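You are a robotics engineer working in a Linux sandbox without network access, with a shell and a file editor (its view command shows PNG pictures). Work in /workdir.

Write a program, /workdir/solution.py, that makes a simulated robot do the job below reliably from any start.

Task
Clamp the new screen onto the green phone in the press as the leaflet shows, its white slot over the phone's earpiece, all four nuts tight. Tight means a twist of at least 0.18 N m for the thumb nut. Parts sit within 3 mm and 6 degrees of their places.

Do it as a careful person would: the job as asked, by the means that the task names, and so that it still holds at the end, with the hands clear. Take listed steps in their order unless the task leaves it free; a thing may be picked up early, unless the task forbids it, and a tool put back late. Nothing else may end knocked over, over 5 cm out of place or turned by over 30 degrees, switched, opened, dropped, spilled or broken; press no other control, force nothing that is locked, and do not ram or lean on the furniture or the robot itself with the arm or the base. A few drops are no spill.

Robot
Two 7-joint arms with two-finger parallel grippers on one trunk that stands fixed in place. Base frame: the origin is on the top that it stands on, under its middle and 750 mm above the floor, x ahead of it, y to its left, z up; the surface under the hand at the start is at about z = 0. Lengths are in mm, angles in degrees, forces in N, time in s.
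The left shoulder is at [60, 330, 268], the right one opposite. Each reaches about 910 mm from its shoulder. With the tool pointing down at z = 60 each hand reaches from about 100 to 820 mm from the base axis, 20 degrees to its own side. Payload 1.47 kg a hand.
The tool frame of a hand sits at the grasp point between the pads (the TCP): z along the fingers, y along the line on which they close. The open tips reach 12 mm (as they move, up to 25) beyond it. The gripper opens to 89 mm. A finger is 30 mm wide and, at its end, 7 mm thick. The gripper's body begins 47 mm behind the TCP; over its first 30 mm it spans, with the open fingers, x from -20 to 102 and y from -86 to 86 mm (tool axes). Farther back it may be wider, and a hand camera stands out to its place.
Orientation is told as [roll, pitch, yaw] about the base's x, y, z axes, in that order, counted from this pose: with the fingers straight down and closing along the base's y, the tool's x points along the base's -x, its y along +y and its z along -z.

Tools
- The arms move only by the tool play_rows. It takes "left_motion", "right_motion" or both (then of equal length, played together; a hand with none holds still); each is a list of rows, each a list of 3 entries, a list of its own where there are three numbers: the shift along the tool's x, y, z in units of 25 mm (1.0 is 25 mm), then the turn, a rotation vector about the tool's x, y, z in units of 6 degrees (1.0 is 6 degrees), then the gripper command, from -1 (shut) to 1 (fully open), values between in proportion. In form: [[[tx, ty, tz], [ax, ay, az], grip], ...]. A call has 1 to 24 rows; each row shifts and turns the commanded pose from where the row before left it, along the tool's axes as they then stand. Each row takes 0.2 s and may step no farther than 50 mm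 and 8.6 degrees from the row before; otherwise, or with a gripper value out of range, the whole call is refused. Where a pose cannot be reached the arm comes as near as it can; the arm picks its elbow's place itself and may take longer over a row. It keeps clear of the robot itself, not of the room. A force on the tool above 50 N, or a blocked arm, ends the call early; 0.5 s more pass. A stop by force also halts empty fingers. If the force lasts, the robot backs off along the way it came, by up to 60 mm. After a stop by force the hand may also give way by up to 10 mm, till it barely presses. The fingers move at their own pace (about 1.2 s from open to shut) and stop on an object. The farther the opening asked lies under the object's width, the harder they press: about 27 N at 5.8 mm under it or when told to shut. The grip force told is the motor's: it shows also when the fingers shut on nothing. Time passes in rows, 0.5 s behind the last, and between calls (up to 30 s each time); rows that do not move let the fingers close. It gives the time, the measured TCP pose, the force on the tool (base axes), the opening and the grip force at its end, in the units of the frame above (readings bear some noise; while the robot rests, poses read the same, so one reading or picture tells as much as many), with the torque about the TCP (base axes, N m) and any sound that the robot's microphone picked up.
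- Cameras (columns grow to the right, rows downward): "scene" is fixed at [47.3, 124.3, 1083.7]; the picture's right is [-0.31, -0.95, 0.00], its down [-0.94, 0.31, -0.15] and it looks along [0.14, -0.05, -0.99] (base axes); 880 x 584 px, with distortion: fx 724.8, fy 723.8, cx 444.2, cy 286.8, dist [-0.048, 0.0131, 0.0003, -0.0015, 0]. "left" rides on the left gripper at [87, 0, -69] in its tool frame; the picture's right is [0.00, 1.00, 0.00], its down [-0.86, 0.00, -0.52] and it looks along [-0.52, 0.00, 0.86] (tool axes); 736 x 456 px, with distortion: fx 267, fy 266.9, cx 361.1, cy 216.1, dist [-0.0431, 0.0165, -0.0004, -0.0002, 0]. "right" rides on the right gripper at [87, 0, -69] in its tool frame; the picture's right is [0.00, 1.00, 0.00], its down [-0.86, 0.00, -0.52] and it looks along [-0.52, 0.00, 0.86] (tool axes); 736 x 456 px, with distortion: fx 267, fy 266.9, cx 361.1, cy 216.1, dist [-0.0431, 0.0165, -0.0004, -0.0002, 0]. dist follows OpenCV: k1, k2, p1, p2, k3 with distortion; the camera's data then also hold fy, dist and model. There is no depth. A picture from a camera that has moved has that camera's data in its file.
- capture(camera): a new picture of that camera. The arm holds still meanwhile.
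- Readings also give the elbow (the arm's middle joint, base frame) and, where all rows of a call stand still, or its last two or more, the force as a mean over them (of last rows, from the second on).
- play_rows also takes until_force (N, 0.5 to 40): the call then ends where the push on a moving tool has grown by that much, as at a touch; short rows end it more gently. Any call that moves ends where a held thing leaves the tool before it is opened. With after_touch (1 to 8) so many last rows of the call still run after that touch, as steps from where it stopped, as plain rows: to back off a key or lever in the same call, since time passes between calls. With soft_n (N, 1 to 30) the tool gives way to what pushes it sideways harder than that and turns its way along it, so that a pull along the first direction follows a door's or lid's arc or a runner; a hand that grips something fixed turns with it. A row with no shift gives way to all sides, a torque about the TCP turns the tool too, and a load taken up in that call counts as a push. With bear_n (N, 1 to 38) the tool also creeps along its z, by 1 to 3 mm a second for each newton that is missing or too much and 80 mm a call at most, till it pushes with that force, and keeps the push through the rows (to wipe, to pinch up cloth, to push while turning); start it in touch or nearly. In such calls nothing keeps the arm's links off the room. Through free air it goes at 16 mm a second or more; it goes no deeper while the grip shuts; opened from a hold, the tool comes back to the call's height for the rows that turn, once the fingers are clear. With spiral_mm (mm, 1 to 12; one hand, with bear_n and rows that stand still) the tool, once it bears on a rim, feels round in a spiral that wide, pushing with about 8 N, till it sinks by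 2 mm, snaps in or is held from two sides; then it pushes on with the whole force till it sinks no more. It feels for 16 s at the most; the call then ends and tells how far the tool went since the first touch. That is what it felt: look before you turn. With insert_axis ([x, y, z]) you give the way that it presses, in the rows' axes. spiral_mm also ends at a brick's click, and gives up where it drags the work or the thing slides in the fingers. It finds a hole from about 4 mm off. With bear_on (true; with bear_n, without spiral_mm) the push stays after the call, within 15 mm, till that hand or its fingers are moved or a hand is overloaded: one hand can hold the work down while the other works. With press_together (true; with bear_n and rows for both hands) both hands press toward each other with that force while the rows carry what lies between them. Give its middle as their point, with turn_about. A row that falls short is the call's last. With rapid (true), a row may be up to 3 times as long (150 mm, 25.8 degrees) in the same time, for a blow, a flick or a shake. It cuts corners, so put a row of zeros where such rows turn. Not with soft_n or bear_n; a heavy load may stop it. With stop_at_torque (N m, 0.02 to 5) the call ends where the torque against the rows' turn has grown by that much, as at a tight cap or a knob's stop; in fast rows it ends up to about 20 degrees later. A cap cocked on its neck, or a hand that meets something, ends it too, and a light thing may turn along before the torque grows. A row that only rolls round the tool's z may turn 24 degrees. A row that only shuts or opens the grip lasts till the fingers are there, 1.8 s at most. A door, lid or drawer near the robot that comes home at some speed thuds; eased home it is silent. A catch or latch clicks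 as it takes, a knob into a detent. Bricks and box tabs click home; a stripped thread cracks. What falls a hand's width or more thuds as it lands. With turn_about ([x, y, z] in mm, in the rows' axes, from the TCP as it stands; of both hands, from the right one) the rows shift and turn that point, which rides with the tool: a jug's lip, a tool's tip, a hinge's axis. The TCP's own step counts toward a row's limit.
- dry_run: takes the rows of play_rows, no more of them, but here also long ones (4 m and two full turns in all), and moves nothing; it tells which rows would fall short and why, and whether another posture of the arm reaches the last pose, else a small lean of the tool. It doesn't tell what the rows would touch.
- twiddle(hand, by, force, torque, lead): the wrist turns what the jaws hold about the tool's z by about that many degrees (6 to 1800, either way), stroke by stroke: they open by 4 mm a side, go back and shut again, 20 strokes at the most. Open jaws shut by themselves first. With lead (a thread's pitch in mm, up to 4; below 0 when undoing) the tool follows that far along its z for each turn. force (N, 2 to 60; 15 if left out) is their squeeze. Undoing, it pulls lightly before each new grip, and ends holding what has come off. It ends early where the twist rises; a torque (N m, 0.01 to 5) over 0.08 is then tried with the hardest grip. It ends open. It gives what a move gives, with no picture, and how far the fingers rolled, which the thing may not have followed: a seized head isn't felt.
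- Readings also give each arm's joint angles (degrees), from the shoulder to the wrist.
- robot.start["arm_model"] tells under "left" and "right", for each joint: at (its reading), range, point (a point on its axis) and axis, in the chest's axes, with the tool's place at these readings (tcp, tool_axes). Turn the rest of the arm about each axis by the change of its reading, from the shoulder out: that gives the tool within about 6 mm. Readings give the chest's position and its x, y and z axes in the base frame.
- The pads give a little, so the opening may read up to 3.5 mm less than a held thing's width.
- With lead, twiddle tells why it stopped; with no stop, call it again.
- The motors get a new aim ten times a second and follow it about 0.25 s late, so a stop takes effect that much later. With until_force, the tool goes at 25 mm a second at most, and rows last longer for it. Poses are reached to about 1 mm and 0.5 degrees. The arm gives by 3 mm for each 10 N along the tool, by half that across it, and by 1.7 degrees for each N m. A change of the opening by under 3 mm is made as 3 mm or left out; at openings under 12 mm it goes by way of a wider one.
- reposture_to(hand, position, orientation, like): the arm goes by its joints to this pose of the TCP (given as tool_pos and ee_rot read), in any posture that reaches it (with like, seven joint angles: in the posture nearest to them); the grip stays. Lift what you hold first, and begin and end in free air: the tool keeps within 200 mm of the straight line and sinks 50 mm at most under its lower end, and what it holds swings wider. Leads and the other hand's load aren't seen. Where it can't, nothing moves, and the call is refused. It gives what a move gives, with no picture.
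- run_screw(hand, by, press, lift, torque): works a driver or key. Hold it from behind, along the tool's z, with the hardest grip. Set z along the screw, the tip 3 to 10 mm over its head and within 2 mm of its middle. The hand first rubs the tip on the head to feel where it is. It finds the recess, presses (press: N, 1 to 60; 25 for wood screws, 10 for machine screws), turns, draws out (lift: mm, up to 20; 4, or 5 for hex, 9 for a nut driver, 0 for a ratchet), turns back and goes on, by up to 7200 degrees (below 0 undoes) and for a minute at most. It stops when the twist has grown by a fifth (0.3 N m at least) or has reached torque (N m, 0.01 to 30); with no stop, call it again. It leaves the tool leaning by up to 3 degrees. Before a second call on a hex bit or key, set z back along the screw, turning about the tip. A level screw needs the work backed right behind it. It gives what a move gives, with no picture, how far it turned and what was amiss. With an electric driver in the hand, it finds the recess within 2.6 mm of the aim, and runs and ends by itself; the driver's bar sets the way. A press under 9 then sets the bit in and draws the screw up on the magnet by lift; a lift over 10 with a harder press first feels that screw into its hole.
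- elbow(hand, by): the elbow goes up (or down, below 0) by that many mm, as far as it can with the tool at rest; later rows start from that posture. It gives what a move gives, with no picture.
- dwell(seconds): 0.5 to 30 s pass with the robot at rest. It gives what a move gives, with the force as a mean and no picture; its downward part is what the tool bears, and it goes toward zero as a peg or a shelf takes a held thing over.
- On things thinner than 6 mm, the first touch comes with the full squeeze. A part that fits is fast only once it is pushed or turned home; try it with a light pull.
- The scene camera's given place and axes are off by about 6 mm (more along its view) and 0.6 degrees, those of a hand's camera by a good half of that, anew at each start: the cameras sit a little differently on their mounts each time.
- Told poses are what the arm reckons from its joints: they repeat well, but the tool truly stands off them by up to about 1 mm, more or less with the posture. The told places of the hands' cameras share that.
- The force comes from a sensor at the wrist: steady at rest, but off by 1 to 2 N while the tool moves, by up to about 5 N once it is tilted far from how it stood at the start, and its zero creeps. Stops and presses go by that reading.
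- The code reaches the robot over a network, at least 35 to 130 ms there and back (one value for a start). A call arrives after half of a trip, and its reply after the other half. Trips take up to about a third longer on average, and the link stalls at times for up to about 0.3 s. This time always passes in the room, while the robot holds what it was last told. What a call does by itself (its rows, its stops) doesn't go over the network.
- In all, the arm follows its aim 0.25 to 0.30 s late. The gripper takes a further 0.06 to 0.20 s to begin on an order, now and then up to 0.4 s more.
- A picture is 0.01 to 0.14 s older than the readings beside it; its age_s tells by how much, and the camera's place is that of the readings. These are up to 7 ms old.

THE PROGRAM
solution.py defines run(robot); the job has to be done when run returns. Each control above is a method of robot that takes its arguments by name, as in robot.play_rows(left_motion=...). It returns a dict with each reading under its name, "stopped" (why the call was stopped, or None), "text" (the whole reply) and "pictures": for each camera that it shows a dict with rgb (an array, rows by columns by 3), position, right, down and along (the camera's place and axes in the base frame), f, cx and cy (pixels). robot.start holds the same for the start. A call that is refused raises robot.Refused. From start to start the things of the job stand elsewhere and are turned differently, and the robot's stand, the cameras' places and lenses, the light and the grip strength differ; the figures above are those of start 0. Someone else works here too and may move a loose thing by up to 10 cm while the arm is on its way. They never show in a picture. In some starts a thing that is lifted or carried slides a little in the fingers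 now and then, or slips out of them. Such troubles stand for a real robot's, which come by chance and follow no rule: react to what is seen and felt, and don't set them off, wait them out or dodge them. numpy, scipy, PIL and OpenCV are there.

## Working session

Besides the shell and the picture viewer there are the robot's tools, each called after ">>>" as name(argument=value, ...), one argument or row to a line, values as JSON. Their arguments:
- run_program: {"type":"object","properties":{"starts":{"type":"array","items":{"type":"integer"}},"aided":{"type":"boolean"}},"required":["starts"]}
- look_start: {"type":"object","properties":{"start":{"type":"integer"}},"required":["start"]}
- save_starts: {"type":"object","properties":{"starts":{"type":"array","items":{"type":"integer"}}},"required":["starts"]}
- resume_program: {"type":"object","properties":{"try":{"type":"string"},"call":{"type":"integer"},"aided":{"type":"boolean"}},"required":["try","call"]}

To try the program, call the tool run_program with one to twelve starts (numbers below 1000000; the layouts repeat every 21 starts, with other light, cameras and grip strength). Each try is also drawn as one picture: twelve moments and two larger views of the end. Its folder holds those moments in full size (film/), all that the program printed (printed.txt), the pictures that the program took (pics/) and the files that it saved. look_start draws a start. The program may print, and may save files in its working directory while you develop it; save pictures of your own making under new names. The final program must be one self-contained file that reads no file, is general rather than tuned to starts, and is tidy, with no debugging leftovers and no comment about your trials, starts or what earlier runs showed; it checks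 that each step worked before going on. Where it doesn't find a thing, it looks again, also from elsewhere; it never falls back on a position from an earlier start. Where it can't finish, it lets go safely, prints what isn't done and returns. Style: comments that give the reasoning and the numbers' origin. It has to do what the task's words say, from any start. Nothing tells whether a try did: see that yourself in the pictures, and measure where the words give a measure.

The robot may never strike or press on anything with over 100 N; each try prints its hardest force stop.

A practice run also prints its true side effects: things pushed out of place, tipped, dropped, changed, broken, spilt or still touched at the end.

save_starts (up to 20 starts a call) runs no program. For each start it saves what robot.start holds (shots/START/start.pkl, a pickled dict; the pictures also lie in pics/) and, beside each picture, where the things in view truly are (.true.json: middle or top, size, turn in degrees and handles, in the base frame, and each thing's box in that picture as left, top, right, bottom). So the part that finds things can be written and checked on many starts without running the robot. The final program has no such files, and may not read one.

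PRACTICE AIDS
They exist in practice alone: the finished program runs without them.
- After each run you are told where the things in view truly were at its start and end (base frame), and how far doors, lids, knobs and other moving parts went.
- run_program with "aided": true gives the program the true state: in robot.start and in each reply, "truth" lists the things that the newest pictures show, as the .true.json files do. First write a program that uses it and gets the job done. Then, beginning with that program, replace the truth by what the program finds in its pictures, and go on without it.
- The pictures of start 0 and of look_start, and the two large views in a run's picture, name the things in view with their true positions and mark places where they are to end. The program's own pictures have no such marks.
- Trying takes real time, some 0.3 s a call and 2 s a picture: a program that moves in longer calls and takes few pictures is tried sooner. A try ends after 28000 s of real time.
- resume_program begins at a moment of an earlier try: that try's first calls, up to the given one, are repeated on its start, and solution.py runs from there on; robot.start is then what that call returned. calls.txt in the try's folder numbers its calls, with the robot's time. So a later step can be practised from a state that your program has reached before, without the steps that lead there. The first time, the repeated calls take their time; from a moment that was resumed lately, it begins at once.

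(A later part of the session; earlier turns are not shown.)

```bash
cd /workdir; cat src/e_room.py src/f_arms.py
```

```text
# --------------------------------------------------------------------------------------
# The room that is free: a map of heights over the table.
# --------------------------------------------------------------------------------------

CELL = 2.0
CELLS = grid(TABLE, CELL)
# What can't be seen over counts as this tall: the leaflet's top, the tallest thing within reach.
TALL = 265.0
# The camera mast, measured in the pictures: a round foot, and a plate on it that points ahead.
MAST = (Shape().solid(prism(disc(100), 0, 95)).solid(prism(oblong(170, 54, at=(-17, 0)), 0, 125))
        .solid(prism(oblong(60, 44, at=(-20, 0)), 0, TALL)))
# An arm's foot: a thin flange under a column.
FOOT = Shape().solid(prism(disc(128), 0, 14)).solid(prism(disc(96), 0, TALL))


def cells_of(points):
    return (points[..., :2] - (TABLE[0], TABLE[2])) / CELL


def stamp(heights, things):
    """A copy of the map with the things, each a (shape, pose), standing on it."""
    heights = heights.copy()
    for shape, pose in things:
        for corners in shape.corners:
            points, mask = apply(pose, corners), np.zeros(heights.shape, np.uint8)
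            fill(mask, cells_of(points)[:, ::-1])
            np.maximum(heights, mask * np.float32(points[:, 2].max()), out=heights)
    return heights


def carve(views, things):
    """The heights of whatever else stands on the table, the things being known.

    A point is free if views see bare wood or a known thing through it. This errs on the tall side.
    """
    clear = []
    for view in views:
        bare = np.maximum(view.colour('wood') > 0.8, cv2.dilate(view.cover(things), np.ones((7, 7))))
        # Small patches don't count: print and shiny metal can have the wood's colour too.
        clear.append(view.open_view * cv2.morphologyEx(bare, cv2.MORPH_OPEN, np.ones((11, 11))))
    levels = (2, 20, 32, 46, 62, 80, 100, 125, 155, 190, 225, TALL)
    heights, solid = np.zeros(CELLS.shape[:2], np.float32), True
    for low, high in zip(levels, levels[1:]):
        votes = sum(sample(image, view.pixels(CELLS + (0, 0, low))) for view, image in zip(views, clear))
        solid = solid & (votes < (0.9 if low == levels[0] else 1.9))
        heights[solid] = high
    return heights


def lean_leaflets(heights):
    """Cuts the leaflets down to their true shape: from a long straight foot they lean back at 60 degrees."""
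    x = CELLS[:, 0, 0]
    deep = ndimage.minimum_filter1d(heights > 0, 40, axis=0, origin=-20) & (x > 400)[:, None]
    front = np.where(deep.any(0), x[deep.argmax(0)], 0)
    usual = ndimage.median_filter(front, 101)
    runs, count = ndimage.label((abs(front - usual) <= 6) & (front > 410))
    for run in range(1, count + 1):
        columns = np.flatnonzero(runs == run)
        if len(columns) * CELL > 100:
            span = slice(max(columns[0] - 8, 0), columns[-1] + 9)
            foot = front[columns].min()
            heights[x >= foot, span] = np.minimum(8 + np.tan(np.radians(60)) * (x[x >= foot, None] - foot), TALL)
    return heights


def open_ends(heights):
    """Where the wood ends along a straight line right across the map, the table ends. A hand may
    reach out over that edge, though nothing can be laid down there."""
    taken = (heights[30:280] > 0).mean(0)
    for side in (1, -1):
        for column in np.flatnonzero((taken[::side][3:] > 0.97) & (taken[::side][:-3] < 0.3)) + 3:
            beyond = heights[:, ::side][:, column - 3:column + 45]
            beyond[beyond == TALL] = 0.1
    return heights


def widen(heights, by):
    size = 2 * int(np.ceil(by / CELL)) + 1
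    return cv2.dilate(heights, cv2.getStructuringElement(cv2.MORPH_ELLIPSE, (size, size)))


def lattice(xs, ys, zs):
    return np.array(list(itertools.product(xs, ys, zs)), float)


@functools.lru_cache(maxsize=None)
def hand_points(opening):
    """Points on the fingers' ends, and on the rest of the hand and the wrist, in the tool frame."""
    tips, rest = [], []
    for k, (low, high) in enumerate(finger_sections(opening)):
        for share in (0, 0.5):
            half, inner, outer, z = np.add(low, share * np.subtract(high, low))
            ys = np.linspace(inner, outer, 3 if k < 2 else 4)
            (tips if k < 2 else rest).append(lattice(np.linspace(-half, half, 7 if k < 2 else 3), np.r_[ys, -ys], [z]))
    rest.append(lattice(np.linspace(-36, 36, 5), np.linspace(-52, 52, 7), (-47, -100, -150)))
    rest.append(lattice(np.linspace(50, 104, 4), (-22, 0, 22), (-50, -95)))
    rest += [at_height(disc(84, sides=12), z) for z in (-190, -230, -270)]
    return np.concatenate(tips), np.concatenate(rest)


def underside(kind):
    """Points on a part, near enough to each other that no stud on the widened map gets between them."""
    corners = np.concatenate(SHAPES[kind].corners)
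    low, high = corners.min(0), corners.max(0)
    return lattice(*(np.linspace(a, b, int((b - a) / 18) + 2) for a, b in zip(low, high)))


class Room:
    """Tells how far a hand is from what stands on the table."""

    def __init__(self, heights):
        self.near, self.wide = widen(heights, 3), widen(heights, 10)

    def headroom(self, heights, points, poses):
        """For each pose, how far the points stay above the map; below 0 they are in something."""
        places = points @ np.swapaxes(poses[:, :3, :3], 1, 2) + poses[:, None, :3, 3]
        cells = np.clip(cells_of(places).round().astype(int), 0, np.array(heights.shape) - 1)
        return (places[..., 2] - heights[cells[..., 0], cells[..., 1]]).min(1)

    def fits(self, poses, opening):
        """Whether a hand can come straight down to these poses: the fingers closely, the rest with room."""
        tips, rest = hand_points(round(opening))
        return (self.headroom(self.near, tips, poses) > -0.5) & (self.headroom(self.wide, rest, poses) > 4)

    def clearance(self, poses, opening, load=np.zeros((0, 3))):
        """The headroom of a travelling hand, with the points of its load."""
        return self.headroom(self.wide, np.concatenate([*hand_points(round(opening)), load]), poses)


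# --------------------------------------------------------------------------------------
# The arms: their postures, and moving them.
# --------------------------------------------------------------------------------------

class Setback(Exception):
    """A step didn't work out; the job looks again and goes on from what it finds."""


class OutOfReach(Setback):
    """The arm can't do what was planned; nothing has changed on the table."""


class Links:
    """An arm's kinematics from the robot's own model, for many postures at once."""

    def __init__(self, model, chest):
        self.at, self.range = np.array(model['at']), np.array(model['range'])
        self.axes = unit(np.array(model['axis'])) @ chest[:3, :3].T
        self.points = apply(chest, model['point'])
        self.tool = chest @ frame(model['tcp'], np.array(model['tool_axes']).T)
        self.cross = np.cross(np.eye(3), self.axes[:, None])
        self.shoulder = self.points[0]

    def forward(self, joints):
        """The tool's poses, and a point on each joint's axis with that axis."""
        angles = np.radians(joints - self.at)[..., None, None]
        turns = np.eye(3) + np.sin(angles) * self.cross + (1 - np.cos(angles)) * (self.cross @ self.cross)
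        rotation, offset = np.tile(np.eye(3), (len(joints), 1, 1)), np.zeros((len(joints), 3))
        points, axes = [], []
        for k, point in enumerate(self.points):
            points.append(rotation @ point + offset)
            axes.append(rotation @ self.axes[k])
            rotation = rotation @ turns[:, k]
            offset = points[-1] - rotation @ point
        poses = np.tile(np.eye(4), (len(joints), 1, 1))
        poses[:, :3, :3], poses[:, :3, 3] = rotation, offset
        return poses @ self.tool, np.stack(points, 1), np.stack(axes, 1)

    def solve(self, goals, joints, rounds):
        """Moves each posture to its goal by the least joint motion; also tells which got there."""
        low, high = self.range[:, 0] + 3, self.range[:, 1] - 3
        for done in range(rounds + 1):
            poses, points, axes = self.forward(joints)
            # A radian of the tool's turn counts as 250 mm, the length of the hand from the wrist.
            turning = Rotation.from_matrix(goals[:, :3, :3] @ np.swapaxes(poses[:, :3, :3], 1, 2)).as_rotvec()
            error = np.c_[goals[:, :3, 3] - poses[:, :3, 3], 250 * turning]
            if done == rounds or norm(error).max() < 1:
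                return joints, norm(error) < 2
            effect = np.concatenate([np.cross(axes, poses[:, None, :3, 3] - points), 250 * axes], 2)
            for _ in range(2):
                square = np.swapaxes(effect, 1, 2) @ effect + 100 * np.eye(6)
                step = np.degrees(effect @ np.linalg.solve(square, error[..., None]))[..., 0]
                # A joint that is at its limit and would go on is left out, and the others try again.
                effect = effect * ~((joints <= low) & (step < 0) | (joints >= high) & (step > 0))[..., None]
            joints = np.clip(joints + step / np.maximum(abs(step).max(1, keepdims=True) / 30, 1), low, high)

    def balls(self, joints):
        """Centres of balls that stand for the arm: 7 from the foot to the elbow, 4 on to the wrist, 6 for the hand."""
        poses, points, _ = self.forward(joints)
        column = np.broadcast_to(self.shoulder - np.outer((180, 90), (0, 0, 1)), (len(joints), 2, 3))
        upper = np.linspace(points[:, 1], points[:, 2], 5, axis=1)
        fore = np.linspace(points[:, 3], points[:, 4], 5, axis=1)[:, 1:]
        hand = np.array([(0, 0, -240), (0, 0, -165), (0, 41, -90), (0, -41, -90), (66, 0, -80), (0, 0, -20)])
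        return np.concatenate([column, upper, fore, poses[:, None, :3, 3] + hand @ np.swapaxes(poses[:, :3, :3], 1, 2)], 1)

    def strain(self, joints, strangers):
        """How awkward each posture is: 0 for a relaxed one, infinite where the arm meets itself or the strangers.

        The distances between the balls' centres are those that the robot keeps, as dry_run tells them.
        """
        balls = self.balls(joints)
        gap = np.minimum(norm(balls[:, 10:, None] - balls[:, None, :6]).min((1, 2)) - 112,
                         (norm(balls[:, 4:, None] - strangers[:, :3]) - strangers[:, 3]).min((1, 2)))
        margin = np.minimum(joints - self.range[:, 0], self.range[:, 1] - joints)
        strain = ((ramp(margin, 25, 0) ** 2).sum(1) * 2 + ramp(gap, 25, 0) ** 2 * 2
                  + (joints[:, 2] / 120) ** 2 + (joints[:, 4] / 120) ** 2 + 3 * ramp(abs(joints[:, 5]), 15, 0)
                  # Nearly stretched out, the arm can't lift straight up.
                  + 3 * ramp(joints[:, 3], 45, 20))
        return np.where(gap > 0, strain, np.inf)

    def postures(self, goals, strangers):
        """The easiest posture for each goal, and its strain."""
        # Seeds: the plain posture; the elbow swung to either side, and the wrist flipped, for goals
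        # near the arm's own foot. Each with the hand at three turns.
        kinds = np.array([(0, 0, 0, 120, 0, 60), (50, -30, -50, 150, -30, 50), (-50, -30, 50, 150, 30, 50),
                          (0, 10, 0, 165, 165, -40), (0, 10, 0, 165, -165, -40)], float)
        goals = np.array(goals)
        away = goals[:, :3, 3] - self.shoulder
        bearing = np.degrees(np.arctan2(away[:, 1], away[:, 0])) * self.axes[0, 2]
        near = norm(away[:, :2]) < 260
        tries = [(k, np.r_[seed[0] + bearing[k], seed[1:], roll]) for k in np.flatnonzero(norm(away[:, :2]) < 900)
                 for seed in (kinds if near[k] else kinds[:1]) for roll in (-120, 0, 120)]
        best, least = np.zeros((len(goals), 7)), np.full(len(goals), np.inf)
        if tries:
            owners, seeds = map(np.array, zip(*tries))
            joints, reached = self.solve(goals[owners], seeds, 25)
            for k, posture, strain in zip(owners, joints, np.where(reached, self.strain(joints, strangers), np.inf)):
                if strain < least[k]:
                    best[k], least[k] = posture, strain
        return best, least


def raised(pose, by):
    return shift(z=by) @ pose


def at_least(pose, z):
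    return raised(pose, max(z - pose[2, 3], 0))


# The pole that carries the scene camera leans back from the mast's plate; as (x, y, z, the distance to keep).
POLE = np.linspace((-15, 0, 110, 90), (-123, 0, 583, 90), 8)


class Arm:
    """One arm and its camera. `aim` is the pose that the robot was last told, as well as it is known."""

    def __init__(self, robot, side, readings):
        self.robot, self.side, self.readings = robot, side, readings
        chest = frame(readings['chest position'], np.array(readings['chest axes']).T)
        self.links, self.mount = Links(readings['arm_model'][side], chest), Mount()
        self.skew, self.asked = np.eye(4), OPEN
        self.aim = self.pose
        # Parked, the hand is out to its own side, and the elbow is high and behind the work.
        out = 1 if side == 'left' else -1
        self.rest = upright(self.links.shoulder[0] + 140, self.links.shoulder[1] + 310 * out, 180 + 66 * out, TALL + 75) @ DOWN
        self.rest_posture = self.links.postures([self.rest], POLE)[0]
        self.strangers = POLE
        self.parked = False

    def reading(self, name):
        return self.readings[f'{self.side}_{name}']

    @property
    def pose(self):
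        return self.mount.arm @ tool_pose(self.reading('tool_pos'), self.reading('ee_rot')) @ self.skew

    @property
    def joints(self):
        return np.array(self.reading('joint angles'))

    @property
    def opening(self):
        return self.reading('gripper_width')

    def call(self, tool, **arguments):
        """Moves by one of the robot's tools; tells why it stopped early or was refused, if so."""
        self.parked = False
        try:
            self.readings.update(getattr(self.robot, tool)(**arguments))
        except self.robot.Refused as refusal:
            self.readings['stopped'] = f'refused: {refusal}'
        return self.readings['stopped']

    def look(self):
        view = View(self.robot.capture(camera=self.side)['pictures'][self.side], self.mount, self.opening)
        # The camera's told pose and the tool's differ by some tenths of a mm. Parts are measured
        # from the camera, so the tool is reckoned from there too.
        change = inverse(self.pose) @ view.tool
        self.skew, self.aim = self.skew @ change, self.aim @ change
        return view

    def rows(self, poses, step, turn_step):
        rows, here = [], self.aim
        for pose in poses:
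            distance, angle = apart(here, pose)
            count = int(max(distance / step, angle / turn_step)) + 1
            for there in [blend(here, pose, k / count) for k in range(1, count + 1)]:
                motion, here = untwist(inverse(here) @ there), there
                rows.append([(motion[:3] / 25).tolist(), (motion[3:] / 6).tolist(), 2 * self.asked / OPEN - 1])
        return rows

    def play(self, rows, **options):
        for first in range(0, len(rows), 24):
            stopped = self.call('play_rows', **{f'{self.side}_motion': rows[first:first + 24]}, **options)
            if stopped:
                self.aim = self.pose
                return stopped
        return None

    def attempt(self, *poses, step=30.0, **options):
        """Goes through the poses in straight lines; tells whether it got to the last."""
        if self.play(self.rows(poses, step, 8.0), **options):
            return False
        distance, angle = apart(poses[-1], self.pose)
        reached = distance < 4 and angle < 2
        # Each move lands with a scatter of some 0.4 mm that doesn't last, so only half of a miss is believed.
        self.aim = blend(poses[-1], self.pose, 0.5) if reached else self.pose
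        return reached

    def move(self, *poses, **options):
        if not self.attempt(*poses, **options):
            raise Setback(f'the {self.side} hand did not get where it should ({self.readings["stopped"]})')

    def can_follow(self, poses):
        """The robot's own word on whether its rows get through these poses from here."""
        poses = [poses[k] for k in np.unique(np.linspace(0, len(poses) - 1, 24).round().astype(int))]
        try:
            return 'short' not in self.robot.dry_run(**{f'{self.side}_motion': self.rows(poses, 1e3, 1e3)})['text']
        except self.robot.Refused:
            return False

    def set_opening(self, opening):
        self.asked = float(np.clip(opening, 0, OPEN))
        if abs(self.opening - self.asked) > 1:
            self.play(self.rows([self.aim], 1, 1))

    def swing(self, posture, pose=None):
        """Goes to a posture by the joints, unless the robot refuses. It strays at most 200 mm from the
        straight line and 50 mm under it, so a swing that comes near those bounds is made in halves."""
        way = self.links.forward(np.linspace(self.joints, posture, 21))[0]
        places = way[:, :3, 3]
        if (norm(places - np.linspace(places[0], places[-1], 21)).max() > 130
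                or places[:, 2].min() < places[[0, -1], 2].min() - 30):
            return self.swing((self.joints + posture) / 2) and self.swing(posture, pose)
        pose = way[-1] if pose is None else pose
        told = inverse(self.mount.arm) @ pose @ inverse(self.skew)
        stopped = self.call('reposture_to', hand=self.side, position=place_of(told).tolist(),
                            orientation=roll_pitch_yaw(told).tolist(), like=posture.tolist())
        self.aim = self.pose
        return not stopped and apart(pose, self.pose)[0] < 10

    def drawn_in(self, pose):
        """The pose moved to where the arm turns freely: 340 mm from the shoulder, over all that stands."""
        out = (place_of(pose) - self.links.shoulder) * (1, 1, 0)
        return at_least(frame(340 * unit(out) - out) @ pose, TALL + 75)

    def travel(self, goal, posture, room):
        """Takes the empty hand to a pose: directly and as low as the room allows, or else drawn in."""
        for level, drawn_in in ((110, 0), (170, 0), (110, 1), (170, 1), (240, 1), (TALL + 75, 0), (TALL + 75, 1)):
            start, end = at_least(self.aim, level), at_least(goal, level)
            stations = [start, self.drawn_in(start), self.drawn_in(end), end] if drawn_in else [start, end]
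            seeds = np.repeat([self.joints, posture], len(stations) // 2, 0)
            postures, reached = self.links.solve(np.array(stations), seeds, 20)
            way = np.concatenate([np.linspace(a, b, 30) for a, b in zip(postures, postures[1:])])
            # Between its ends the swing may differ from this guess, and is given more room.
            spare = 30 * np.minimum(np.sin(np.linspace(0, np.pi, len(way))) * 5, 1)
            if (reached.all() and np.isfinite(self.links.strain(way[5:], self.strangers)).all()
                    and (room.clearance(self.links.forward(way)[0], self.opening) >= spare).all()):
                if apart(self.aim, start)[0] > 2:
                    self.attempt(start, step=45)
                if all(map(self.swing, postures[1:], stations[1:])):
                    return self.move(goal, step=45) if apart(end, goal)[0] > 2 else None
        raise OutOfReach(f'there is no free way for the {self.side} hand')

    def park(self, room):
        if not self.parked:
            self.travel(self.rest, self.rest_posture[0], room)
            self.parked = True
```

```bash
cd /workdir; cat src/g_plans.py src/h_job.py
```

```text
# --------------------------------------------------------------------------------------
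# Plans: which hand takes a part, by which grasp, and along which way it is carried.
# --------------------------------------------------------------------------------------

WIDTH = {'stop': 32, 'pad': 62, 'phone': 64, 'screen': 61, 'plate': 62, 'bar': 24, 'washer': 20, 'nut': 28}
# How high the fingertips are over a part's underside. The screen and the washers are so thin that
# the tips reach past them, beside the stand and the rail.
TIPS = {'stop': 4.0, 'pad': 1.5, 'phone': 1.5, 'screen': -1.5, 'plate': 2.0, 'bar': 2.5, 'washer': -1.5, 'nut': 4.0}
# A carried part stays this high: over every loose thing (19 mm), and over the studs at the press.
CARRY, OVER_STUDS = 28.0, STUD_TOP + 9


class Part:
    def __init__(self, kind, pose):
        self.kind, self.pose = kind, pose
        self.seat = None

    @property
    def thing(self):
        return SHAPES[self.kind], self.pose


Grasp = collections.namedtuple('Grasp', 'tool cost plain')
Plan = collections.namedtuple('Plan', 'cost key arm part grasp opening posture goal seat')


def grasps(kind, pose, rail_yaw):
    """The tool's poses in the part's frame. Only plain ones fit into the press; the others, which
    lean the hand or hold a part by its end, are for getting it out of a tight place."""
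    if kind == 'stop':
        # Between the end of one arm and the socket's outer face, in line with that arm.
        holds = [(-3.5, -8, 0), (-3.5, -8, 180), (-8, -3.5, 90), (-8, -3.5, 270)]
    elif kind == 'washer' and pose[2, 3] > 5:
        holds = [(0, 0, rail_yaw - yaw_of(pose) + yaw) for yaw in (0, 180)]
    elif kind in ('washer', 'nut'):
        holds = [(0, 0, yaw) for yaw in range(0, 360, 30)]
    else:
        holds = [(x, 0, yaw) for x in (0, 10, -10, 25, -25, 42, -42) for yaw in (0, 180)]
    tips = max(TIPS[kind], 0.7 - pose[2, 3])
    found = []
    for (x, y, yaw), lean in itertools.product(holds, (0, 15, -15, 30, -30, 45, -45)):
        # Leaning about the closing axis keeps the pads flat on the part, but lowers one corner of the tips.
        tool = (upright(x, y, yaw, tips + 13 * np.sin(np.radians(abs(lean)))) @ DOWN @ turn(y=lean)
                @ shift(z=-tip_reach(WIDTH[kind])))
        if abs(lean) <= (45 if HEIGHT[kind] > 10 else 15 if HEIGHT[kind] > 5 else 0):
            found.append(Grasp(tool, abs(x) / 12 + abs(lean) / 10, lean == 0 and abs(x) <= 10))
    return found


def pick_options(arm, part, room, rail_yaw, plain):
    """The grasps that the arm can make, as (cost, key, grasp, opening, posture)."""
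    holds = [(k, grasp) for k, grasp in enumerate(grasps(part.kind, part.pose, rail_yaw)) if grasp.plain or not plain]
    tools = np.array([part.pose @ grasp.tool for _, grasp in holds])
    # The fingers come down with 6 mm of play on each side, or with 3 mm where neighbours are close.
    wide, narrow = (room.fits(tools, WIDTH[part.kind] + 2 * play) for play in (6, 3))
    fitting = np.flatnonzero(wide | narrow)
    if not len(fitting):
        return []
    postures, strains = arm.links.postures(tools[fitting], arm.strangers)
    spot = tuple((place_of(part.pose) // 20).tolist())
    return [(holds[k][1].cost + strain + 1.5 * (not wide[k]), (arm.side, spot, holds[k][0]), holds[k][1],
             WIDTH[part.kind] + (12 if wide[k] else 6), posture)
            for k, posture, strain in zip(fitting, postures, strains) if strain < np.inf]


def pair_up(arm, part, picks, goals, room, allowed):
    """Plans that join the picks with goals, each a (seat, part's pose), that the same hand can reach."""
    pairs = [(pick, seat, goal) for pick in picks for seat, goal in goals if allowed(goal @ pick[2].tool)]
    if not pairs:
        return []
    tools = np.array([goal @ pick[2].tool for pick, _, goal in pairs])
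    # Many pairs end in the same pose of the tool.
    _, first, same = np.unique(tools.reshape(-1, 16).round(2), axis=0, return_index=True, return_inverse=True)
    postures, strains = arm.links.postures(tools[first], arm.strangers)
    strains[~room.fits(tools[first], WIDTH[part.kind] + 10)] = np.inf
    return [Plan(cost + strains[k] + norm(place_of(goal) - place_of(part.pose)) / 500
                 + abs(postures[k, 6] - posture[6]) / 300 + 0.5 * arm.parked,
                 key + (tuple(goal[:2, ::3].round(1).flat),), arm, part, grasp, opening, posture, goal, seat)
            for ((cost, key, grasp, opening, posture), seat, goal), k in zip(pairs, same.ravel()) if strains[k] < np.inf]


def find_way(arm, kind, held, start, end, posture, room, last_height):
    """The tool's poses from `start`, with the part at `held` in it, to straight over `end`; or None.

    The way is as low as the room allows, so that a part that slips doesn't fall far.
    """
    load, shares = apply(held, underside(kind)), np.linspace(0, 1, 49)
    yaw = yaw_of(end @ inverse(start))
    rest = untwist(inverse(turn(z=yaw) @ start) @ end) * (0, 0, 0, 1, 1, 1)
    line = place_of(end) - place_of(start)
    aside = unit(np.cross((0, 0, 1), line))
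    ways = []
    # The hand turns the short or the long way round, at any stage of a straight or a bowed way.
    for total, (early, late), bow in itertools.product((yaw, yaw - np.copysign(360, yaw)),
                                                       ((0, 1), (0.4, 1), (0, 0.6), (0.35, 0.65)),
                                                       (0, 70, -70, 150, -150, 260, -260)):
        turned = ramp(shares, early, late)
        poses = np.tile(np.eye(4), (len(shares), 1, 1))
        poses[:, :3, :3] = (Rotation.from_rotvec(np.outer(turned, (0, 0, total)), degrees=True).as_matrix() @ start[:3, :3]
                            @ Rotation.from_rotvec(np.outer(turned, rest[3:]), degrees=True).as_matrix())
        poses[:, :3, 3] = place_of(start) + np.outer(shares, line) + np.outer(4 * bow * shares * (1 - shares), aside)
        lowest = (poses[:, 2, :3] @ load.T).min(1) + poses[:, 2, 3]
        need = 8 - room.clearance(poses, WIDTH[kind], load)
        heights = poses[:, 2, 3] + np.maximum(need, CARRY - lowest)
        heights[-1] = max(heights[-1], poses[-1, 2, 3] + last_height - lowest[-1])
        run = np.r_[0, norm(np.diff(poses[:, :2, 3], axis=0)).cumsum()]
        heights = (ndimage.maximum_filter1d(heights, 3) - abs(run[:, None] - run)).max(1)
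        lowest, poses[:, 2, 3] = lowest + heights - poses[:, 2, 3], heights
        if lowest.max() < 190:
            ways.append((run[-1] / 300 + abs(total) / 180 + lowest.mean() / 15 + lowest.max() / 60 + (late - early < 1) / 10, poses))
    if not ways:
        return None
    costs, ways = map(np.array, zip(*sorted(ways, key=lambda way: way[0])))
    # Follow each way with the joints, from the grasp to the part's goal.
    joints, worst = np.tile(posture, (len(ways), 1)), np.zeros(len(ways))
    for poses in [*np.swapaxes(ways, 0, 1)[::2], np.tile(end, (len(ways), 1, 1))]:
        joints, reached = arm.links.solve(poses, joints, 4)
        worst = np.maximum(worst, np.where(reached, arm.links.strain(joints, arm.strangers), np.inf))
    best = (costs + worst).argmin()
    if worst[best] == np.inf:
        return None
    kept = [ways[best, 0]]
    for pose, following in zip(ways[best, 1:], ways[best, 2:]):
        distance, angle = apart(kept[-1], following)
        if distance > 28 or angle > 7.5:
            kept.append(pose)
    return kept + [ways[best, -1]]


def free_spots(kind, heights, start, end, shoulders):
    """Places on bare wood with room for a part and the fingers, those with the least detour first.

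    They keep 280 mm from the shoulders: nearer to its own foot, an arm has to contort itself.
    """
    free = ((ndimage.distance_transform_edt(heights <= 0) * CELL > WIDTH[kind] / 2 + 22)
            & (ndimage.distance_transform_edt(heights <= STUD_TOP) * CELL > 100))
    spots = CELLS[free][:, :2]
    spots = spots[np.all([norm(spots - shoulder[:2]) > 280 for shoulder in shoulders], 0)]
    spots = spots[np.argsort(norm(spots - start[:2, 3]) + norm(spots - end[:2, 3]))]
    while len(spots):
        yield spots[0]
        spots = spots[norm(spots - spots[0]) > 45]


# --------------------------------------------------------------------------------------
# The job.
# --------------------------------------------------------------------------------------

KIT = {'press': 1, 'stop': 4, 'pad': 1, 'phone': 1, 'screen': 1, 'plate': 1, 'bar': 2, 'washer': 4, 'nut': 4}
ROUND = range(0, 360, 30)
# The leaflet's steps in their order. Each seat is (x, y, z, the yaws that are right) on the press;
# each z is the one before plus that part's height, the screen lying sunk in the phone's rim.
SEATS = {
    'stop': [(*peg, BASE_TOP, (90 * k,)) for k, peg in enumerate(PEGS)],
    'pad': [(0, 0, BASE_TOP, (0, 180))],
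    'phone': [(0, 0, 20.0, (0, 180))],
    'screen': [(0, 0, 26.0, (0, 180))],
    'plate': [(0, 0, 28.0, (0, 180))],
    'bar': [(x, 0, 38.0, (90, 270)) for x in (40, -40)],
    'washer': [(*stud, 50.0, ROUND) for stud in STUDS],
    'nut': [(*stud, 54.0, ROUND) for stud in STUDS],
}
# Where the cameras look straight down from for the first survey, as (x, y, the tool's yaw), 420 mm up.
# Together they show all that the arms reach, most of it from three sides or more.
SURVEY = {'right': ((330, -20, -90), (380, -330, -90), (300, -170, 180), (370, -170, 0)),
          'left': ((330, 20, 90), (380, 330, 90), (300, 560, 180), (330, 200, 180), (370, 500, 0))}


def overhead(x, y, yaw, z):
    """The tool's pose that has its camera look straight down from that place."""
    return upright(x, y, yaw, z) @ DOWN @ turn(y=31) @ shift(*-place_of(CAMERA))


class Job:
    def __init__(self, robot):
        self.robot, readings = robot, dict(robot.start)
        self.arms = [Arm(robot, side, readings) for side in ('right', 'left')]
        for arm, other in zip(self.arms, self.arms[::-1]):
            arm.strangers = np.r_[POLE, np.insert(other.links.balls(other.rest_posture)[0], 3, 152, 1)]
        feet = [(FOOT, shift(*arm.links.shoulder[:2])) for arm in self.arms]
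        self.fixed = self.own_body = stamp(np.zeros(CELLS.shape[:2], np.float32), [(MAST, np.eye(4)), *feet])
        self.parts, self.press, self.supports, self.rail_yaw = [], None, {}, 0.0
        self.spoilt = set()

    # ----- What is where -----

    def heights(self, without=()):
        return stamp(self.fixed, [part.thing for part in self.parts if part not in without])

    def others(self, *parts):
        return [part.thing for part in self.parts if part not in parts]

    def seated(self, kind):
        return [part for part in self.parts if part.kind == kind and part.seat is not None]

    def loose(self, kind):
        return [part for part in self.parts if part.kind == kind and part.seat is None]

    def seat_pose(self, kind, seat, yaw):
        x, y, z, _ = SEATS[kind][seat]
        return self.press.pose @ upright(x, y, yaw, z)

    def goals(self, kind):
        """The free seats of a kind, each with every pose in which a part is right there."""
        taken = [part.seat for part in self.seated(kind)]
        goals = [(seat, self.seat_pose(kind, seat, yaw)) for seat, (*_, yaws) in enumerate(SEATS[kind])
                 for yaw in yaws if seat not in taken]
        if kind == 'screen':
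            # The slot and the earpiece are both at their part's +x end.
            phone = self.seated('phone')[0].pose
            goals = [(seat, goal) for seat, goal in goals if abs(wrap(yaw_of(goal) - yaw_of(phone))) < 90]
        return goals

    def use(self, arm):
        """Gets the other arm out of this one's way."""
        for other in self.arms:
            if other is not arm:
                other.park(Room(self.heights()))

    def survey_views(self):
        room, views = Room(self.heights()), []
        for arm in sorted(self.arms, key=lambda arm: arm.parked):
            self.use(arm)
            arm.set_opening(OPEN)
            goals = [overhead(*station, 420) for station in SURVEY[arm.side]]
            for goal, posture in zip(goals, arm.links.postures(goals, arm.strangers)[0]):
                arm.travel(goal, posture, room)
                views.append(arm.look())
        return views

    def first_survey(self):
        for arm in self.arms:
            arm.move(at_least(arm.aim, TALL + 75))
        views, mounts = self.survey_views(), [arm.mount for arm in self.arms]
        for mount in mounts:
            learn_wood(mount, [view for view in views if view.mount is mount])
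        # The large parts show even through uncalibrated cameras, and calibrate them for the small ones.
        large = choose(candidates(('press', 'pad', 'phone', 'screen', 'plate', 'bar'), views), KIT)
        calibrate(mounts, views, large, (8, 6, 4, 3, 2, 1.5))
        self.map_table(views, calibrate(mounts, views, choose(candidates(KIT, views), KIT), (3, 2, 1.5)))

    def survey(self):
        """Finds all anew that isn't on the press."""
        views = self.survey_views()
        self.parts = [part for part in self.parts if part.seat is not None]
        if self.parts:
            self.parts.append(self.press)
        wanted = {kind: count - sum(part.kind == kind for part in self.parts) for kind, count in KIT.items()}
        found = candidates([kind for kind in KIT if wanted[kind]], views, others=self.others())
        self.map_table(views, choose(found, wanted, self.others()))

    def map_table(self, views, found):
        self.parts += [Part(kind, pose) for kind, pose in found]
        note('FOUND', ' '.join('%s(%.0f,%.0f,%.0f)' % (k, *place_of(p)) for k, p in found)[:109], len(found))
        self.press = self.loose('press')[0]
        # The stand and the rail are wood themselves; they are known by what lies on them, and remembered.
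        for screen in (part for part in self.loose('screen') if part.pose[2, 3] > 5):
            self.supports['stand'] = Shape().solid(prism(oblong(131, 61), -0.5, 0)), screen.pose
        washers = np.array([place_of(part.pose) for part in self.loose('washer') if part.pose[2, 3] > 5])
        if len(washers) > 1 and 'rail' not in self.supports:
            along = np.linalg.svd(washers - washers.mean(0))[2][0]
            self.rail_yaw = np.degrees(np.arctan2(along[1], along[0]))
            rail = Shape().solid(prism(oblong(190, 22), 0, 4)).solid(prism(oblong(190, 12), 0, 7))
            self.supports['rail'] = rail, upright(*washers.mean(0)[:2], self.rail_yaw)
        others = open_ends(lean_leaflets(carve(views, self.others())))
        self.fixed = stamp(np.where(self.own_body > 0, self.own_body, others), self.supports.values())

    # ----- Choosing what to do -----

    def direct_plans(self, part, pose=None):
        """The plans that take a part, from where it is or from `pose`, right to a seat."""
        trial = part if pose is None else Part(part.kind, pose)
        around, plans = Room(self.heights([part])), []
        # Plain grasps fit between the press's own parts by design, so those aren't checked again.
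        at_press = Room(self.heights([part, self.press] + [p for p in self.parts if p.seat is not None]))

        def allowed(tool):
            # Closing along the press's length, a finger on a corner stop would meet the stud beside it.
            return part.kind != 'stop' or abs(tool[:3, 1] @ self.press.pose[:3, 1]) > 0.9
        for arm in self.arms:
            picks = pick_options(arm, trial, around, self.rail_yaw, plain=True)
            plans += pair_up(arm, trial, picks, self.goals(part.kind), at_press, allowed)
        return plans

    def way_for(self, plan, held=None, start=None, posture=None):
        held = inverse(plan.grasp.tool) if held is None else held
        return find_way(plan.arm, plan.part.kind, held, plan.part.pose @ plan.grasp.tool if start is None else start,
                        plan.goal @ inverse(held), plan.posture if posture is None else posture,
                        Room(self.heights([plan.part])), CARRY if plan.seat is None else OVER_STUDS)

    def first_workable(self, plans, limit=6.0, also=lambda plan: True):
        plans = sorted((plan for plan in plans if plan.key not in self.spoilt and plan.key[:3] not in self.spoilt),
                       key=lambda plan: plan.cost)
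        return next((plan for plan in plans[:12] if plan.cost < limit and also(plan) and self.way_for(plan)), None)

    def table_plans(self, part, picks):
        """For one free spot after the other, the plans that lay the part down there."""
        heights = self.heights([part])
        room, shoulders = Room(heights), [arm.links.shoulder for arm in self.arms]
        for x, y in itertools.islice(free_spots(part.kind, heights, part.pose, self.press.pose, shoulders), 20):
            poses = np.array([upright(x, y, yaw_of(part.pose) + yaw) for yaw in range(0, 360, 30)])
            goals = [(None, pose) for pose in poses[room.headroom(room.wide, underside(part.kind), poses) >= 0]]
            yield [plan for arm in picks for plan in pair_up(arm, part, picks[arm], goals, room, lambda tool: True)]

    def relay_plan(self, part):
        """A plan that lays a part down where a hand can take it on to its seat with ease."""
        room = Room(self.heights([part]))
        picks = {arm: sorted(pick_options(arm, part, room, self.rail_yaw, plain=False), key=lambda pick: pick[0])[:6]
                 for arm in self.arms}

        def leads_on(plan):
            return any(onward.cost < 3.5 for onward in self.direct_plans(part, plan.goal))
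        found = (self.first_workable(plans, np.inf, leads_on) for plans in self.table_plans(part, picks))
        return next(filter(None, found), None)

    def choose_plan(self, kind):
        parts = self.loose(kind)
        direct = [plan for part in parts for plan in self.direct_plans(part)]
        return (self.first_workable(direct) or next(filter(None, map(self.relay_plan, parts)), None)
                or self.first_workable(direct, np.inf))

    # ----- Following what is in view -----

    def follow(self, part, view):
        pose, grade = fit_edges(part.kind, part.pose, [view], self.others(part),
                                (2, 2, 0, 0, 0, 0 if part.kind in ('nut', 'washer') else 3), (6, 4, 3, 2, 1.5, 1.5))
        note('follow', untwist(inverse(part.pose) @ pose), grade)
        if grade < 0.3 or apart(pose, part.pose)[0] > 6:
            raise Setback(f'the {part.kind} is not where it was')
        part.pose = pose

    def follow_press(self, view):
        before = self.press.pose
        pose, agree = fit_edges('press', upright(*before[:2, 3], yaw_of(before)), [view], self.others(self.press),
                                (2, 2, 0.7, 0, 0, 1.5))
        note('press', untwist(inverse(before) @ pose), pose[2, 3], agree)
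        for part in self.parts:
            if part is self.press or part.seat is not None:
                part.pose = pose @ inverse(before) @ part.pose
```

```bash
cd /workdir; cat src/i_errand.py dev/tail.py dev/build.sh dev/sum.sh dev/nt.sh dev/calls.py dev/replay.py dev/lib.py
```

```text
# --------------------------------------------------------------------------------------
# One part's trip.
# --------------------------------------------------------------------------------------

# From this high over a grasp the camera sees all of a part between the fingers.
HOVER = 75.0
# The height at which a part that comes down first meets the press: the pegs, the stops or the studs.
ENTRY = {'stop': PEG_TOP, 'bar': STUD_TOP, 'washer': STUD_TOP, 'nut': STUD_TOP}
STOP_TOP = BASE_TOP + HEIGHT['stop']


class Errand:
    """Fetches a part by a plan and sets it down. `held` is the part's pose in the tool frame."""

    def __init__(self, job, plan):
        self.job, self.plan, self.arm, self.part = job, plan, plan.arm, plan.part
        self.kind, self.held = plan.part.kind, inverse(plan.grasp.tool)

    @property
    def in_hand(self):
        """The pads give, so a part reads up to 3.5 mm narrow; empty fingers go on to 8 mm under it."""
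        return -4.5 < self.arm.opening - WIDTH[self.kind] < 2.5 and self.arm.asked < WIDTH[self.kind]

    def tool_for(self, pose, lift=0.0):
        return raised(pose, lift) @ inverse(self.held)

    def fetch(self):
        job, arm, part = self.job, self.arm, self.part
        job.use(arm)
        arm.set_opening(self.plan.opening)
        arm.travel(self.tool_for(part.pose, HOVER), self.plan.posture, Room(job.heights()))
        job.follow(part, arm.look())
        way = job.way_for(self.plan)
        if way is None or not arm.can_follow([self.tool_for(part.pose), *way, self.tool_for(self.goal)]):
            raise OutOfReach(f'the {arm.side} arm could not carry the {self.kind} that way')
        arm.move(self.tool_for(part.pose, 24))
        job.follow(part, arm.look())
        arm.move(self.tool_for(part.pose), step=8, until_force=6)
        arm.set_opening(WIDTH[self.kind] - 8)
        if not self.in_hand:
            raise Setback(f'the fingers did not get hold of the {self.kind}')
        # Closing has pushed the part to the middle, so its place in the hand is measured now.
        view = arm.look()
        pose = view.tool @ self.held
        part.pose = upright(*pose[:2, 3], yaw_of(pose), part.pose[2, 3])
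        job.follow(part, view)
        self.held = inverse(view.tool) @ part.pose

    def look(self):
        """Measures the part in the fingers, and the press under it."""
        job, part = self.job, self.part
        if not self.in_hand:
            raise Setback(f'the {self.kind} slipped out of the fingers')
        view = self.arm.look()
        pose, agree = fit_edges(self.kind, view.tool @ self.held, [view], (), (1, 1, 1, 2, 2, 1))
        note('held', untwist(inverse(view.tool) @ pose @ inverse(self.held)), agree)
        part.pose = view.tool @ self.held
        if self.plan.seat is not None:
            job.follow_press(view)

    @property
    def goal(self):
        plan = self.plan
        if plan.seat is None:
            return plan.goal
        yaw = min(SEATS[self.kind][plan.seat][3], key=lambda yaw: abs(wrap(yaw_of(self.job.press.pose) + yaw - yaw_of(plan.goal))))
        return self.job.seat_pose(self.kind, plan.seat, yaw)

    def carry(self):
        way = self.job.way_for(self.plan, self.held, self.arm.aim, self.arm.joints)
        if way is None:
            raise Setback(f'there is no way to carry the {self.kind}')
        self.arm.move(*way)
        self.look()

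    def height_left(self):
        return (self.arm.pose @ self.held)[2, 3] - self.goal[2, 3]

    def set_down(self):
        arm, kind = self.arm, self.kind
        if self.plan.seat is not None:
            arm.move(self.tool_for(self.goal, ENTRY.get(kind, STOP_TOP) + 5 - self.goal[2, 3]), step=15)
            self.look()
            note('miss', untwist(inverse(self.goal) @ self.part.pose))
            arm.move(self.tool_for(self.goal, ENTRY.get(kind, STOP_TOP) + 1.5 - self.goal[2, 3]))
            note('miss', untwist(inverse(self.goal) @ arm.pose @ self.held))
        # Tips that reach past a thin part stop short of what it is laid on, and it falls the rest.
        gap = max(0.7 - TIPS[kind], 0)
        arm.attempt(self.tool_for(self.goal, gap if gap else -1.5), step=3, until_force=5)
        note('down', untwist(inverse(self.goal) @ arm.pose @ self.held), arm.reading('wrist_force'), arm.readings['stopped'])
        left = 10.5 if kind == 'nut' and self.plan.seat is not None else gap + 1.5
        if self.height_left() > left:
            arm.play(arm.rows([arm.aim] * 2, 1, 1), bear_n=8, spiral_mm=3)
            arm.aim = arm.pose
            note('spiral', untwist(inverse(self.goal) @ arm.pose @ self.held), arm.reading('mean force'), arm.readings['stopped'])
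        if self.height_left() > left:
            raise Setback(f'the {kind} does not go down into its place')
        if kind == 'nut' and self.plan.seat is not None:
            for _ in range(5):
                stopped = arm.call('twiddle', hand=arm.side, by=1080, lead=1.25, torque=0.25)
                note('twiddle', arm.readings['fingers rolled'], self.height_left(), stopped)
                if stopped:
                    break
            arm.aim, arm.asked = arm.pose, arm.opening
        else:
            arm.set_opening(WIDTH[kind] + 10)
        self.part.pose, self.part.seat = self.goal, self.plan.seat
        arm.move(at_least(arm.aim, 110))
        view = arm.look()
        pose, agree = fit_edges(kind, self.part.pose, [view], self.job.others(self.part), (1, 1, 1, 1, 1, 2))
        note('placed', untwist(inverse(self.goal) @ pose), agree)

    def abandon(self):
        """Lays a part that is still held on the table, lets go and gets the hand clear."""
        job, arm, part = self.job, self.arm, self.part
        arm.aim = arm.pose
        if self.in_hand:
            arm.attempt(raised(arm.aim, max(OVER_STUDS - (arm.aim @ self.held)[2, 3], 0)))
            part.pose = arm.aim @ self.held
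            pick = (0.0, (None,) * 3, Grasp(inverse(self.held), 0.0, False), WIDTH[self.kind] + 10, arm.joints)
            plan = next(filter(None, (job.first_workable(plans, np.inf) for plans in job.table_plans(part, {arm: [pick]}))), None)
            note('LAY DOWN', plan and place_of(plan.goal))
            if plan:
                self.plan = plan
                arm.attempt(*job.way_for(plan))
                arm.attempt(self.tool_for(plan.goal, -2), step=4, until_force=4)
        arm.set_opening(max(arm.asked, WIDTH[self.kind] + 10))
        arm.attempt(at_least(arm.aim, 110))


def run(robot):
    job = Job(robot)
    job.first_survey()
    setbacks = 0
    for kind in SEATS:
        while len(job.seated(kind)) < KIT[kind] and setbacks < 6:
            plan = job.choose_plan(kind)
            if plan is None:
                note('NO PLAN', kind)
                return
            note('PLAN', kind, plan.arm.side, place_of(plan.part.pose), plan.seat, plan.cost, plan.posture)
            errand = Errand(job, plan)
            try:
                errand.fetch()
                errand.carry()
                errand.set_down()
            except OutOfReach as setback:
                note('SETBACK', setback)
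                job.spoilt.add(plan.key)
                setbacks += 0.3
            except Setback as setback:
                note('SETBACK', setback)
                setbacks += 1
                errand.abandon()
                job.survey()
    for arm in job.arms:
        arm.park(Room(job.heights()))


# ---- development only: logging ----
import pickle as _pickle, time as _time, traceback as _tb
_LOG = []
def _fmt(v):
    if isinstance(v, (np.ndarray, list, tuple)):
        return '[' + ' '.join(_fmt(x) for x in v) + ']'
    if isinstance(v, (float, np.floating)):
        return ('%.2f' if abs(v) < 1 else '%.1f' if abs(v) < 20 else '%.0f') % v
    return str(v)[:110]
_NOTES = []
def note(*a):
    _NOTES.append('%d ' % len(_LOG) + ' '.join(_fmt(v) for v in a))
def _strip(r):
    r = dict(r)
    if r.get('pictures'):
        r['pictures'] = {c: {k: v for k, v in p.items() if k != 'rgb'} for c, p in r['pictures'].items()}
    return r
class _Rec:
    def __init__(s, robot):
        s._r, s.start, s.Refused = robot, robot.start, robot.Refused
    def __getattr__(s, name):
        def f(**k):
            try:
                r = getattr(s._r, name)(**k)
            except s.Refused as e:
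                _LOG.append((name, k, str(e))); note('REFUSED', name, e); raise
            _LOG.append((name, k, _strip(r)))
            if r.get('sound') or 'sound' in r['text']: note('SOUND', r.get('sound'))
            if r.get('stopped') and 'changed by as much' not in r['stopped']: note('STOP', name, r['stopped'][15:] if r['stopped'].startswith('stopped in row') else r['stopped'])
            return r
        return f
_run = run
def run(robot):
    t = _time.process_time()
    try:
        _run(_Rec(robot))
    except Exception:
        _NOTES.append(_tb.format_exc()); print('CRASH', _tb.format_exc()[-150:])
    finally:
        if type(robot).__name__ != 'Replay':
            _pickle.dump((_strip(robot.start), _LOG), open('rec.pkl', 'wb'))
            open('notes.txt', 'w').write('\n'.join(_NOTES) + '\ncpu %.0f\n' % (_time.process_time() - t))
#!/bin/bash
# build.sh dev  -> with logging; build.sh -> final (note() lines removed)
cd /workdir
if [ "$1" = dev ]; then cat src/*.py dev/tail.py > solution.py
else cat src/*.py | grep -v '^ *note(' > solution.py; fi
python3 -m py_compile solution.py && wc -l solution.py
#!/bin/bash
# sum.sh RUN : setbacks and last lines of each try of that run
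for d in /workdir/runs/$1_start*; do echo "== $(basename $d) $(tail -1 $d/calls.txt) $(tail -1 $d/notes.txt)"
awk '/ PLAN /{p=$1" "$3" "$4} /SETBACK|REFUSED|NO PLAN|LAY DOWN|SOUND|Error|left the tool|DONE|SLID|RESCUE/{print "  ["p"] "substr($0,1,120)}' $d/notes.txt; done
#!/bin/bash
# nt.sh RUN from to : notes in that range of calls
awk -v a=$2 -v b=$3 '$1>=a && $1<=b' /workdir/runs/$1/notes.txt | grep -v '^    \|STOP play_rows . (.* it sank' | sed 's/stopped in row.*//; s/ 0\.00 0\.00 0\.00//' | cut -c1-140
import pickle,sys,glob,numpy as np
run=glob.glob(f'/workdir/runs/{sys.argv[1]}*')[0]
S,L=pickle.load(open(run+'/rec.pkl','rb'));a,b=int(sys.argv[2]),int(sys.argv[3])
r1=lambda v:np.round(v,1).tolist()
for i,(n,k,r) in list(enumerate(L,1))[a-1:b]:
    h=k.get('hand') or k.get('camera') or ('left' if 'left_motion' in k else 'right')
    arg={x:(len(v) if 'motion' in x else r1(v) if isinstance(v,list) else v) for x,v in k.items() if x!='hand'}
    if isinstance(r,str) or 'time_s' not in r: print(i,n,arg,r if isinstance(r,str) else '');continue
    print(i,n,h[0],arg,'t',r['time_s'],r[h+'_tool_pos'],r[h+'_ee_rot'],'w',r[h+'_gripper_width'],r[h+'_finger_force'],'F',r[h+'_wrist_force'],*(['q',np.round(r[h+'_joint angles']).astype(int).tolist()] if len(sys.argv)>4 else []),(r['stopped'] or '')[:70])
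from lib import *
import lib
class End(BaseException): pass
class Replay:
    """Gives back a recorded run's replies; raises End at call `upto`."""
    class Refused(Exception): pass
    def __init__(s,run,upto=10**9):
        s.dir=glob.glob(f'/workdir/runs/{run}*')[0] if '_' not in run else '/workdir/runs/'+run
        s.start,s.log=pickle.load(open(s.dir+'/rec.pkl','rb'));s.i=0;s.upto=upto;s.truth=None
        for c,p in s.start['pictures'].items(): p['rgb']=s.pic(0,c)
    def pic(s,n,c):
        if n:
            fs=sorted((f for f in os.listdir(s.dir+'/pics') if f.endswith('.png') and not f.startswith('000')),key=lambda f:int(f.split('_')[0]))
            f=fs[sum(l[0]=='capture' for l in s.log[:n])-1];assert c in f
        else: f=f'000_{c}.png'
        return np.ascontiguousarray(cv2.imread(f'{s.dir}/pics/{f}')[...,::-1])
    def reply(s,i):
        n,k,r=s.log[i-1]
        if n=='capture': r=dict(r,pictures={c:dict(p,rgb=s.pic(i,c)) for c,p in r['pictures'].items()})
        return r
    def __getattr__(s,name):
        def f(**k):
            if s.i>=min(len(s.log),s.upto): raise End
            n,k0,r=s.log[s.i]
            if n!=name: print('DIVERGED at',s.i+1,n,name);raise End
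            s.i+=1
            if isinstance(r,str): raise s.Refused(r)
            s.truth=r.get('truth',s.truth)
            return s.reply(s.i)
        return f
def locals_at_end(f):
    """runs f; on any exception gives {function name: locals}"""
    import traceback
    try: f()
    except BaseException as e:
        tb=e.__traceback__;out={}
        while tb: out[tb.tb_frame.f_code.co_name]=tb.tb_frame.f_locals;tb=tb.tb_next
        print('ended by',type(e).__name__,e);return out
import glob,pickle,sys,os
sys.path.insert(0,'/workdir/dev')
from sheet import sheet
def source(): return ''.join(open(f).read() for f in sorted(glob.glob('/workdir/src/*.py')))
import numpy as np
np.set_printoptions(suppress=True,linewidth=200,precision=2)
def note(*a): pass
exec(source(),globals())
NAMES={'press base':'press','corner stop':'stop','silicone pad':'pad','screenless phone':'phone','new screen':'screen','press plate':'plate','clamp bar':'bar','thick washer':'washer','thumb nut':'nut'}
def true_pose(t):
    k=NAMES[t['name']];c=t['centre'];T=upright(c[0],c[1],t['yaw'],t['foot_top_z'][0])
    if k=='stop':T=T@shift(8,8)
    if k=='bar':T=T@turn(z=90)
    return k,T
def load(run):
    L=pickle.load(open(f'/workdir/runs/{run}/log.pkl','rb'));m={'left':Mount(),'right':Mount()};V=[];tr={}
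    for l in L:
        for t in l[2].get('truth',[]):
            if t['name'] in NAMES: tr[(t['name'],tuple(t['centre']))]=true_pose(t)
        if l[1]=='scene':continue
        v=View(l[2]['pictures'][l[1]],m[l[1]],l[3][l[1]+'_gripper_width']);v.side=l[1];v.tag=l[0];V.append(v)
    return V,m,list(tr.values())
SURVEYS=sorted([os.path.basename(d) for d in glob.glob('/workdir/runs/01[01]_start*')],key=lambda s:int(s.split('start')[1])%21)
def draw(v,items,scale=2,crop=True,pad=10,size=None):
    """items: list of base-frame point arrays"""
    im=cv2.resize(v.rgb,None,fx=scale,fy=scale,interpolation=cv2.INTER_CUBIC);al=[]
    for P in items:
        uv=(v.pixels(P)+.5)*scale-.5;al.append(uv)
        for u in uv: cv2.circle(im,(int(u[0]*16),int(u[1]*16)),14,(255,0,255),-1,cv2.LINE_AA,4)
    if crop:
        uv=np.concatenate(al);lo=np.maximum(uv.min(0)-pad*scale,0).astype(int);hi=(uv.max(0)+pad*scale).astype(int);im=im[lo[1]:hi[1],lo[0]:hi[0]]
    if size: f=size/max(im.shape[:2]);im=cv2.resize(im,None,fx=f,fy=f,interpolation=cv2.INTER_AREA)
    return np.ascontiguousarray(im)
def start_truth(s):
    import json;tr={}
    for f in glob.glob(f'/workdir/shots/{s}/**/*.true.json',recursive=True):
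        d=json.load(open(f));d=d if isinstance(d,list) else d.get('things',d)
        for t in d:
            if t['name'] in NAMES: tr[(t['name'],tuple(t['centre']))]=true_pose(t)
    return list(tr.values())
def loadcal(run):
    V,m,tr=load(run);c,p=pickle.load(open('/workdir/dev/cal.pkl','rb'))[run]
    for h in m: m[h].camera,m[h].arm=c[h];m[h].known=True
    return V,m,p
def loadfound(run):
    V,m,tr=load(run);c,p=pickle.load(open('/workdir/dev/found.pkl','rb'))[run]
    for h in m: m[h].camera,m[h].arm,m[h].wood=c[h];m[h].known=True
    return V,m,p
def u8(a): return (np.clip(a,0,1)*255).astype(np.uint8)
```

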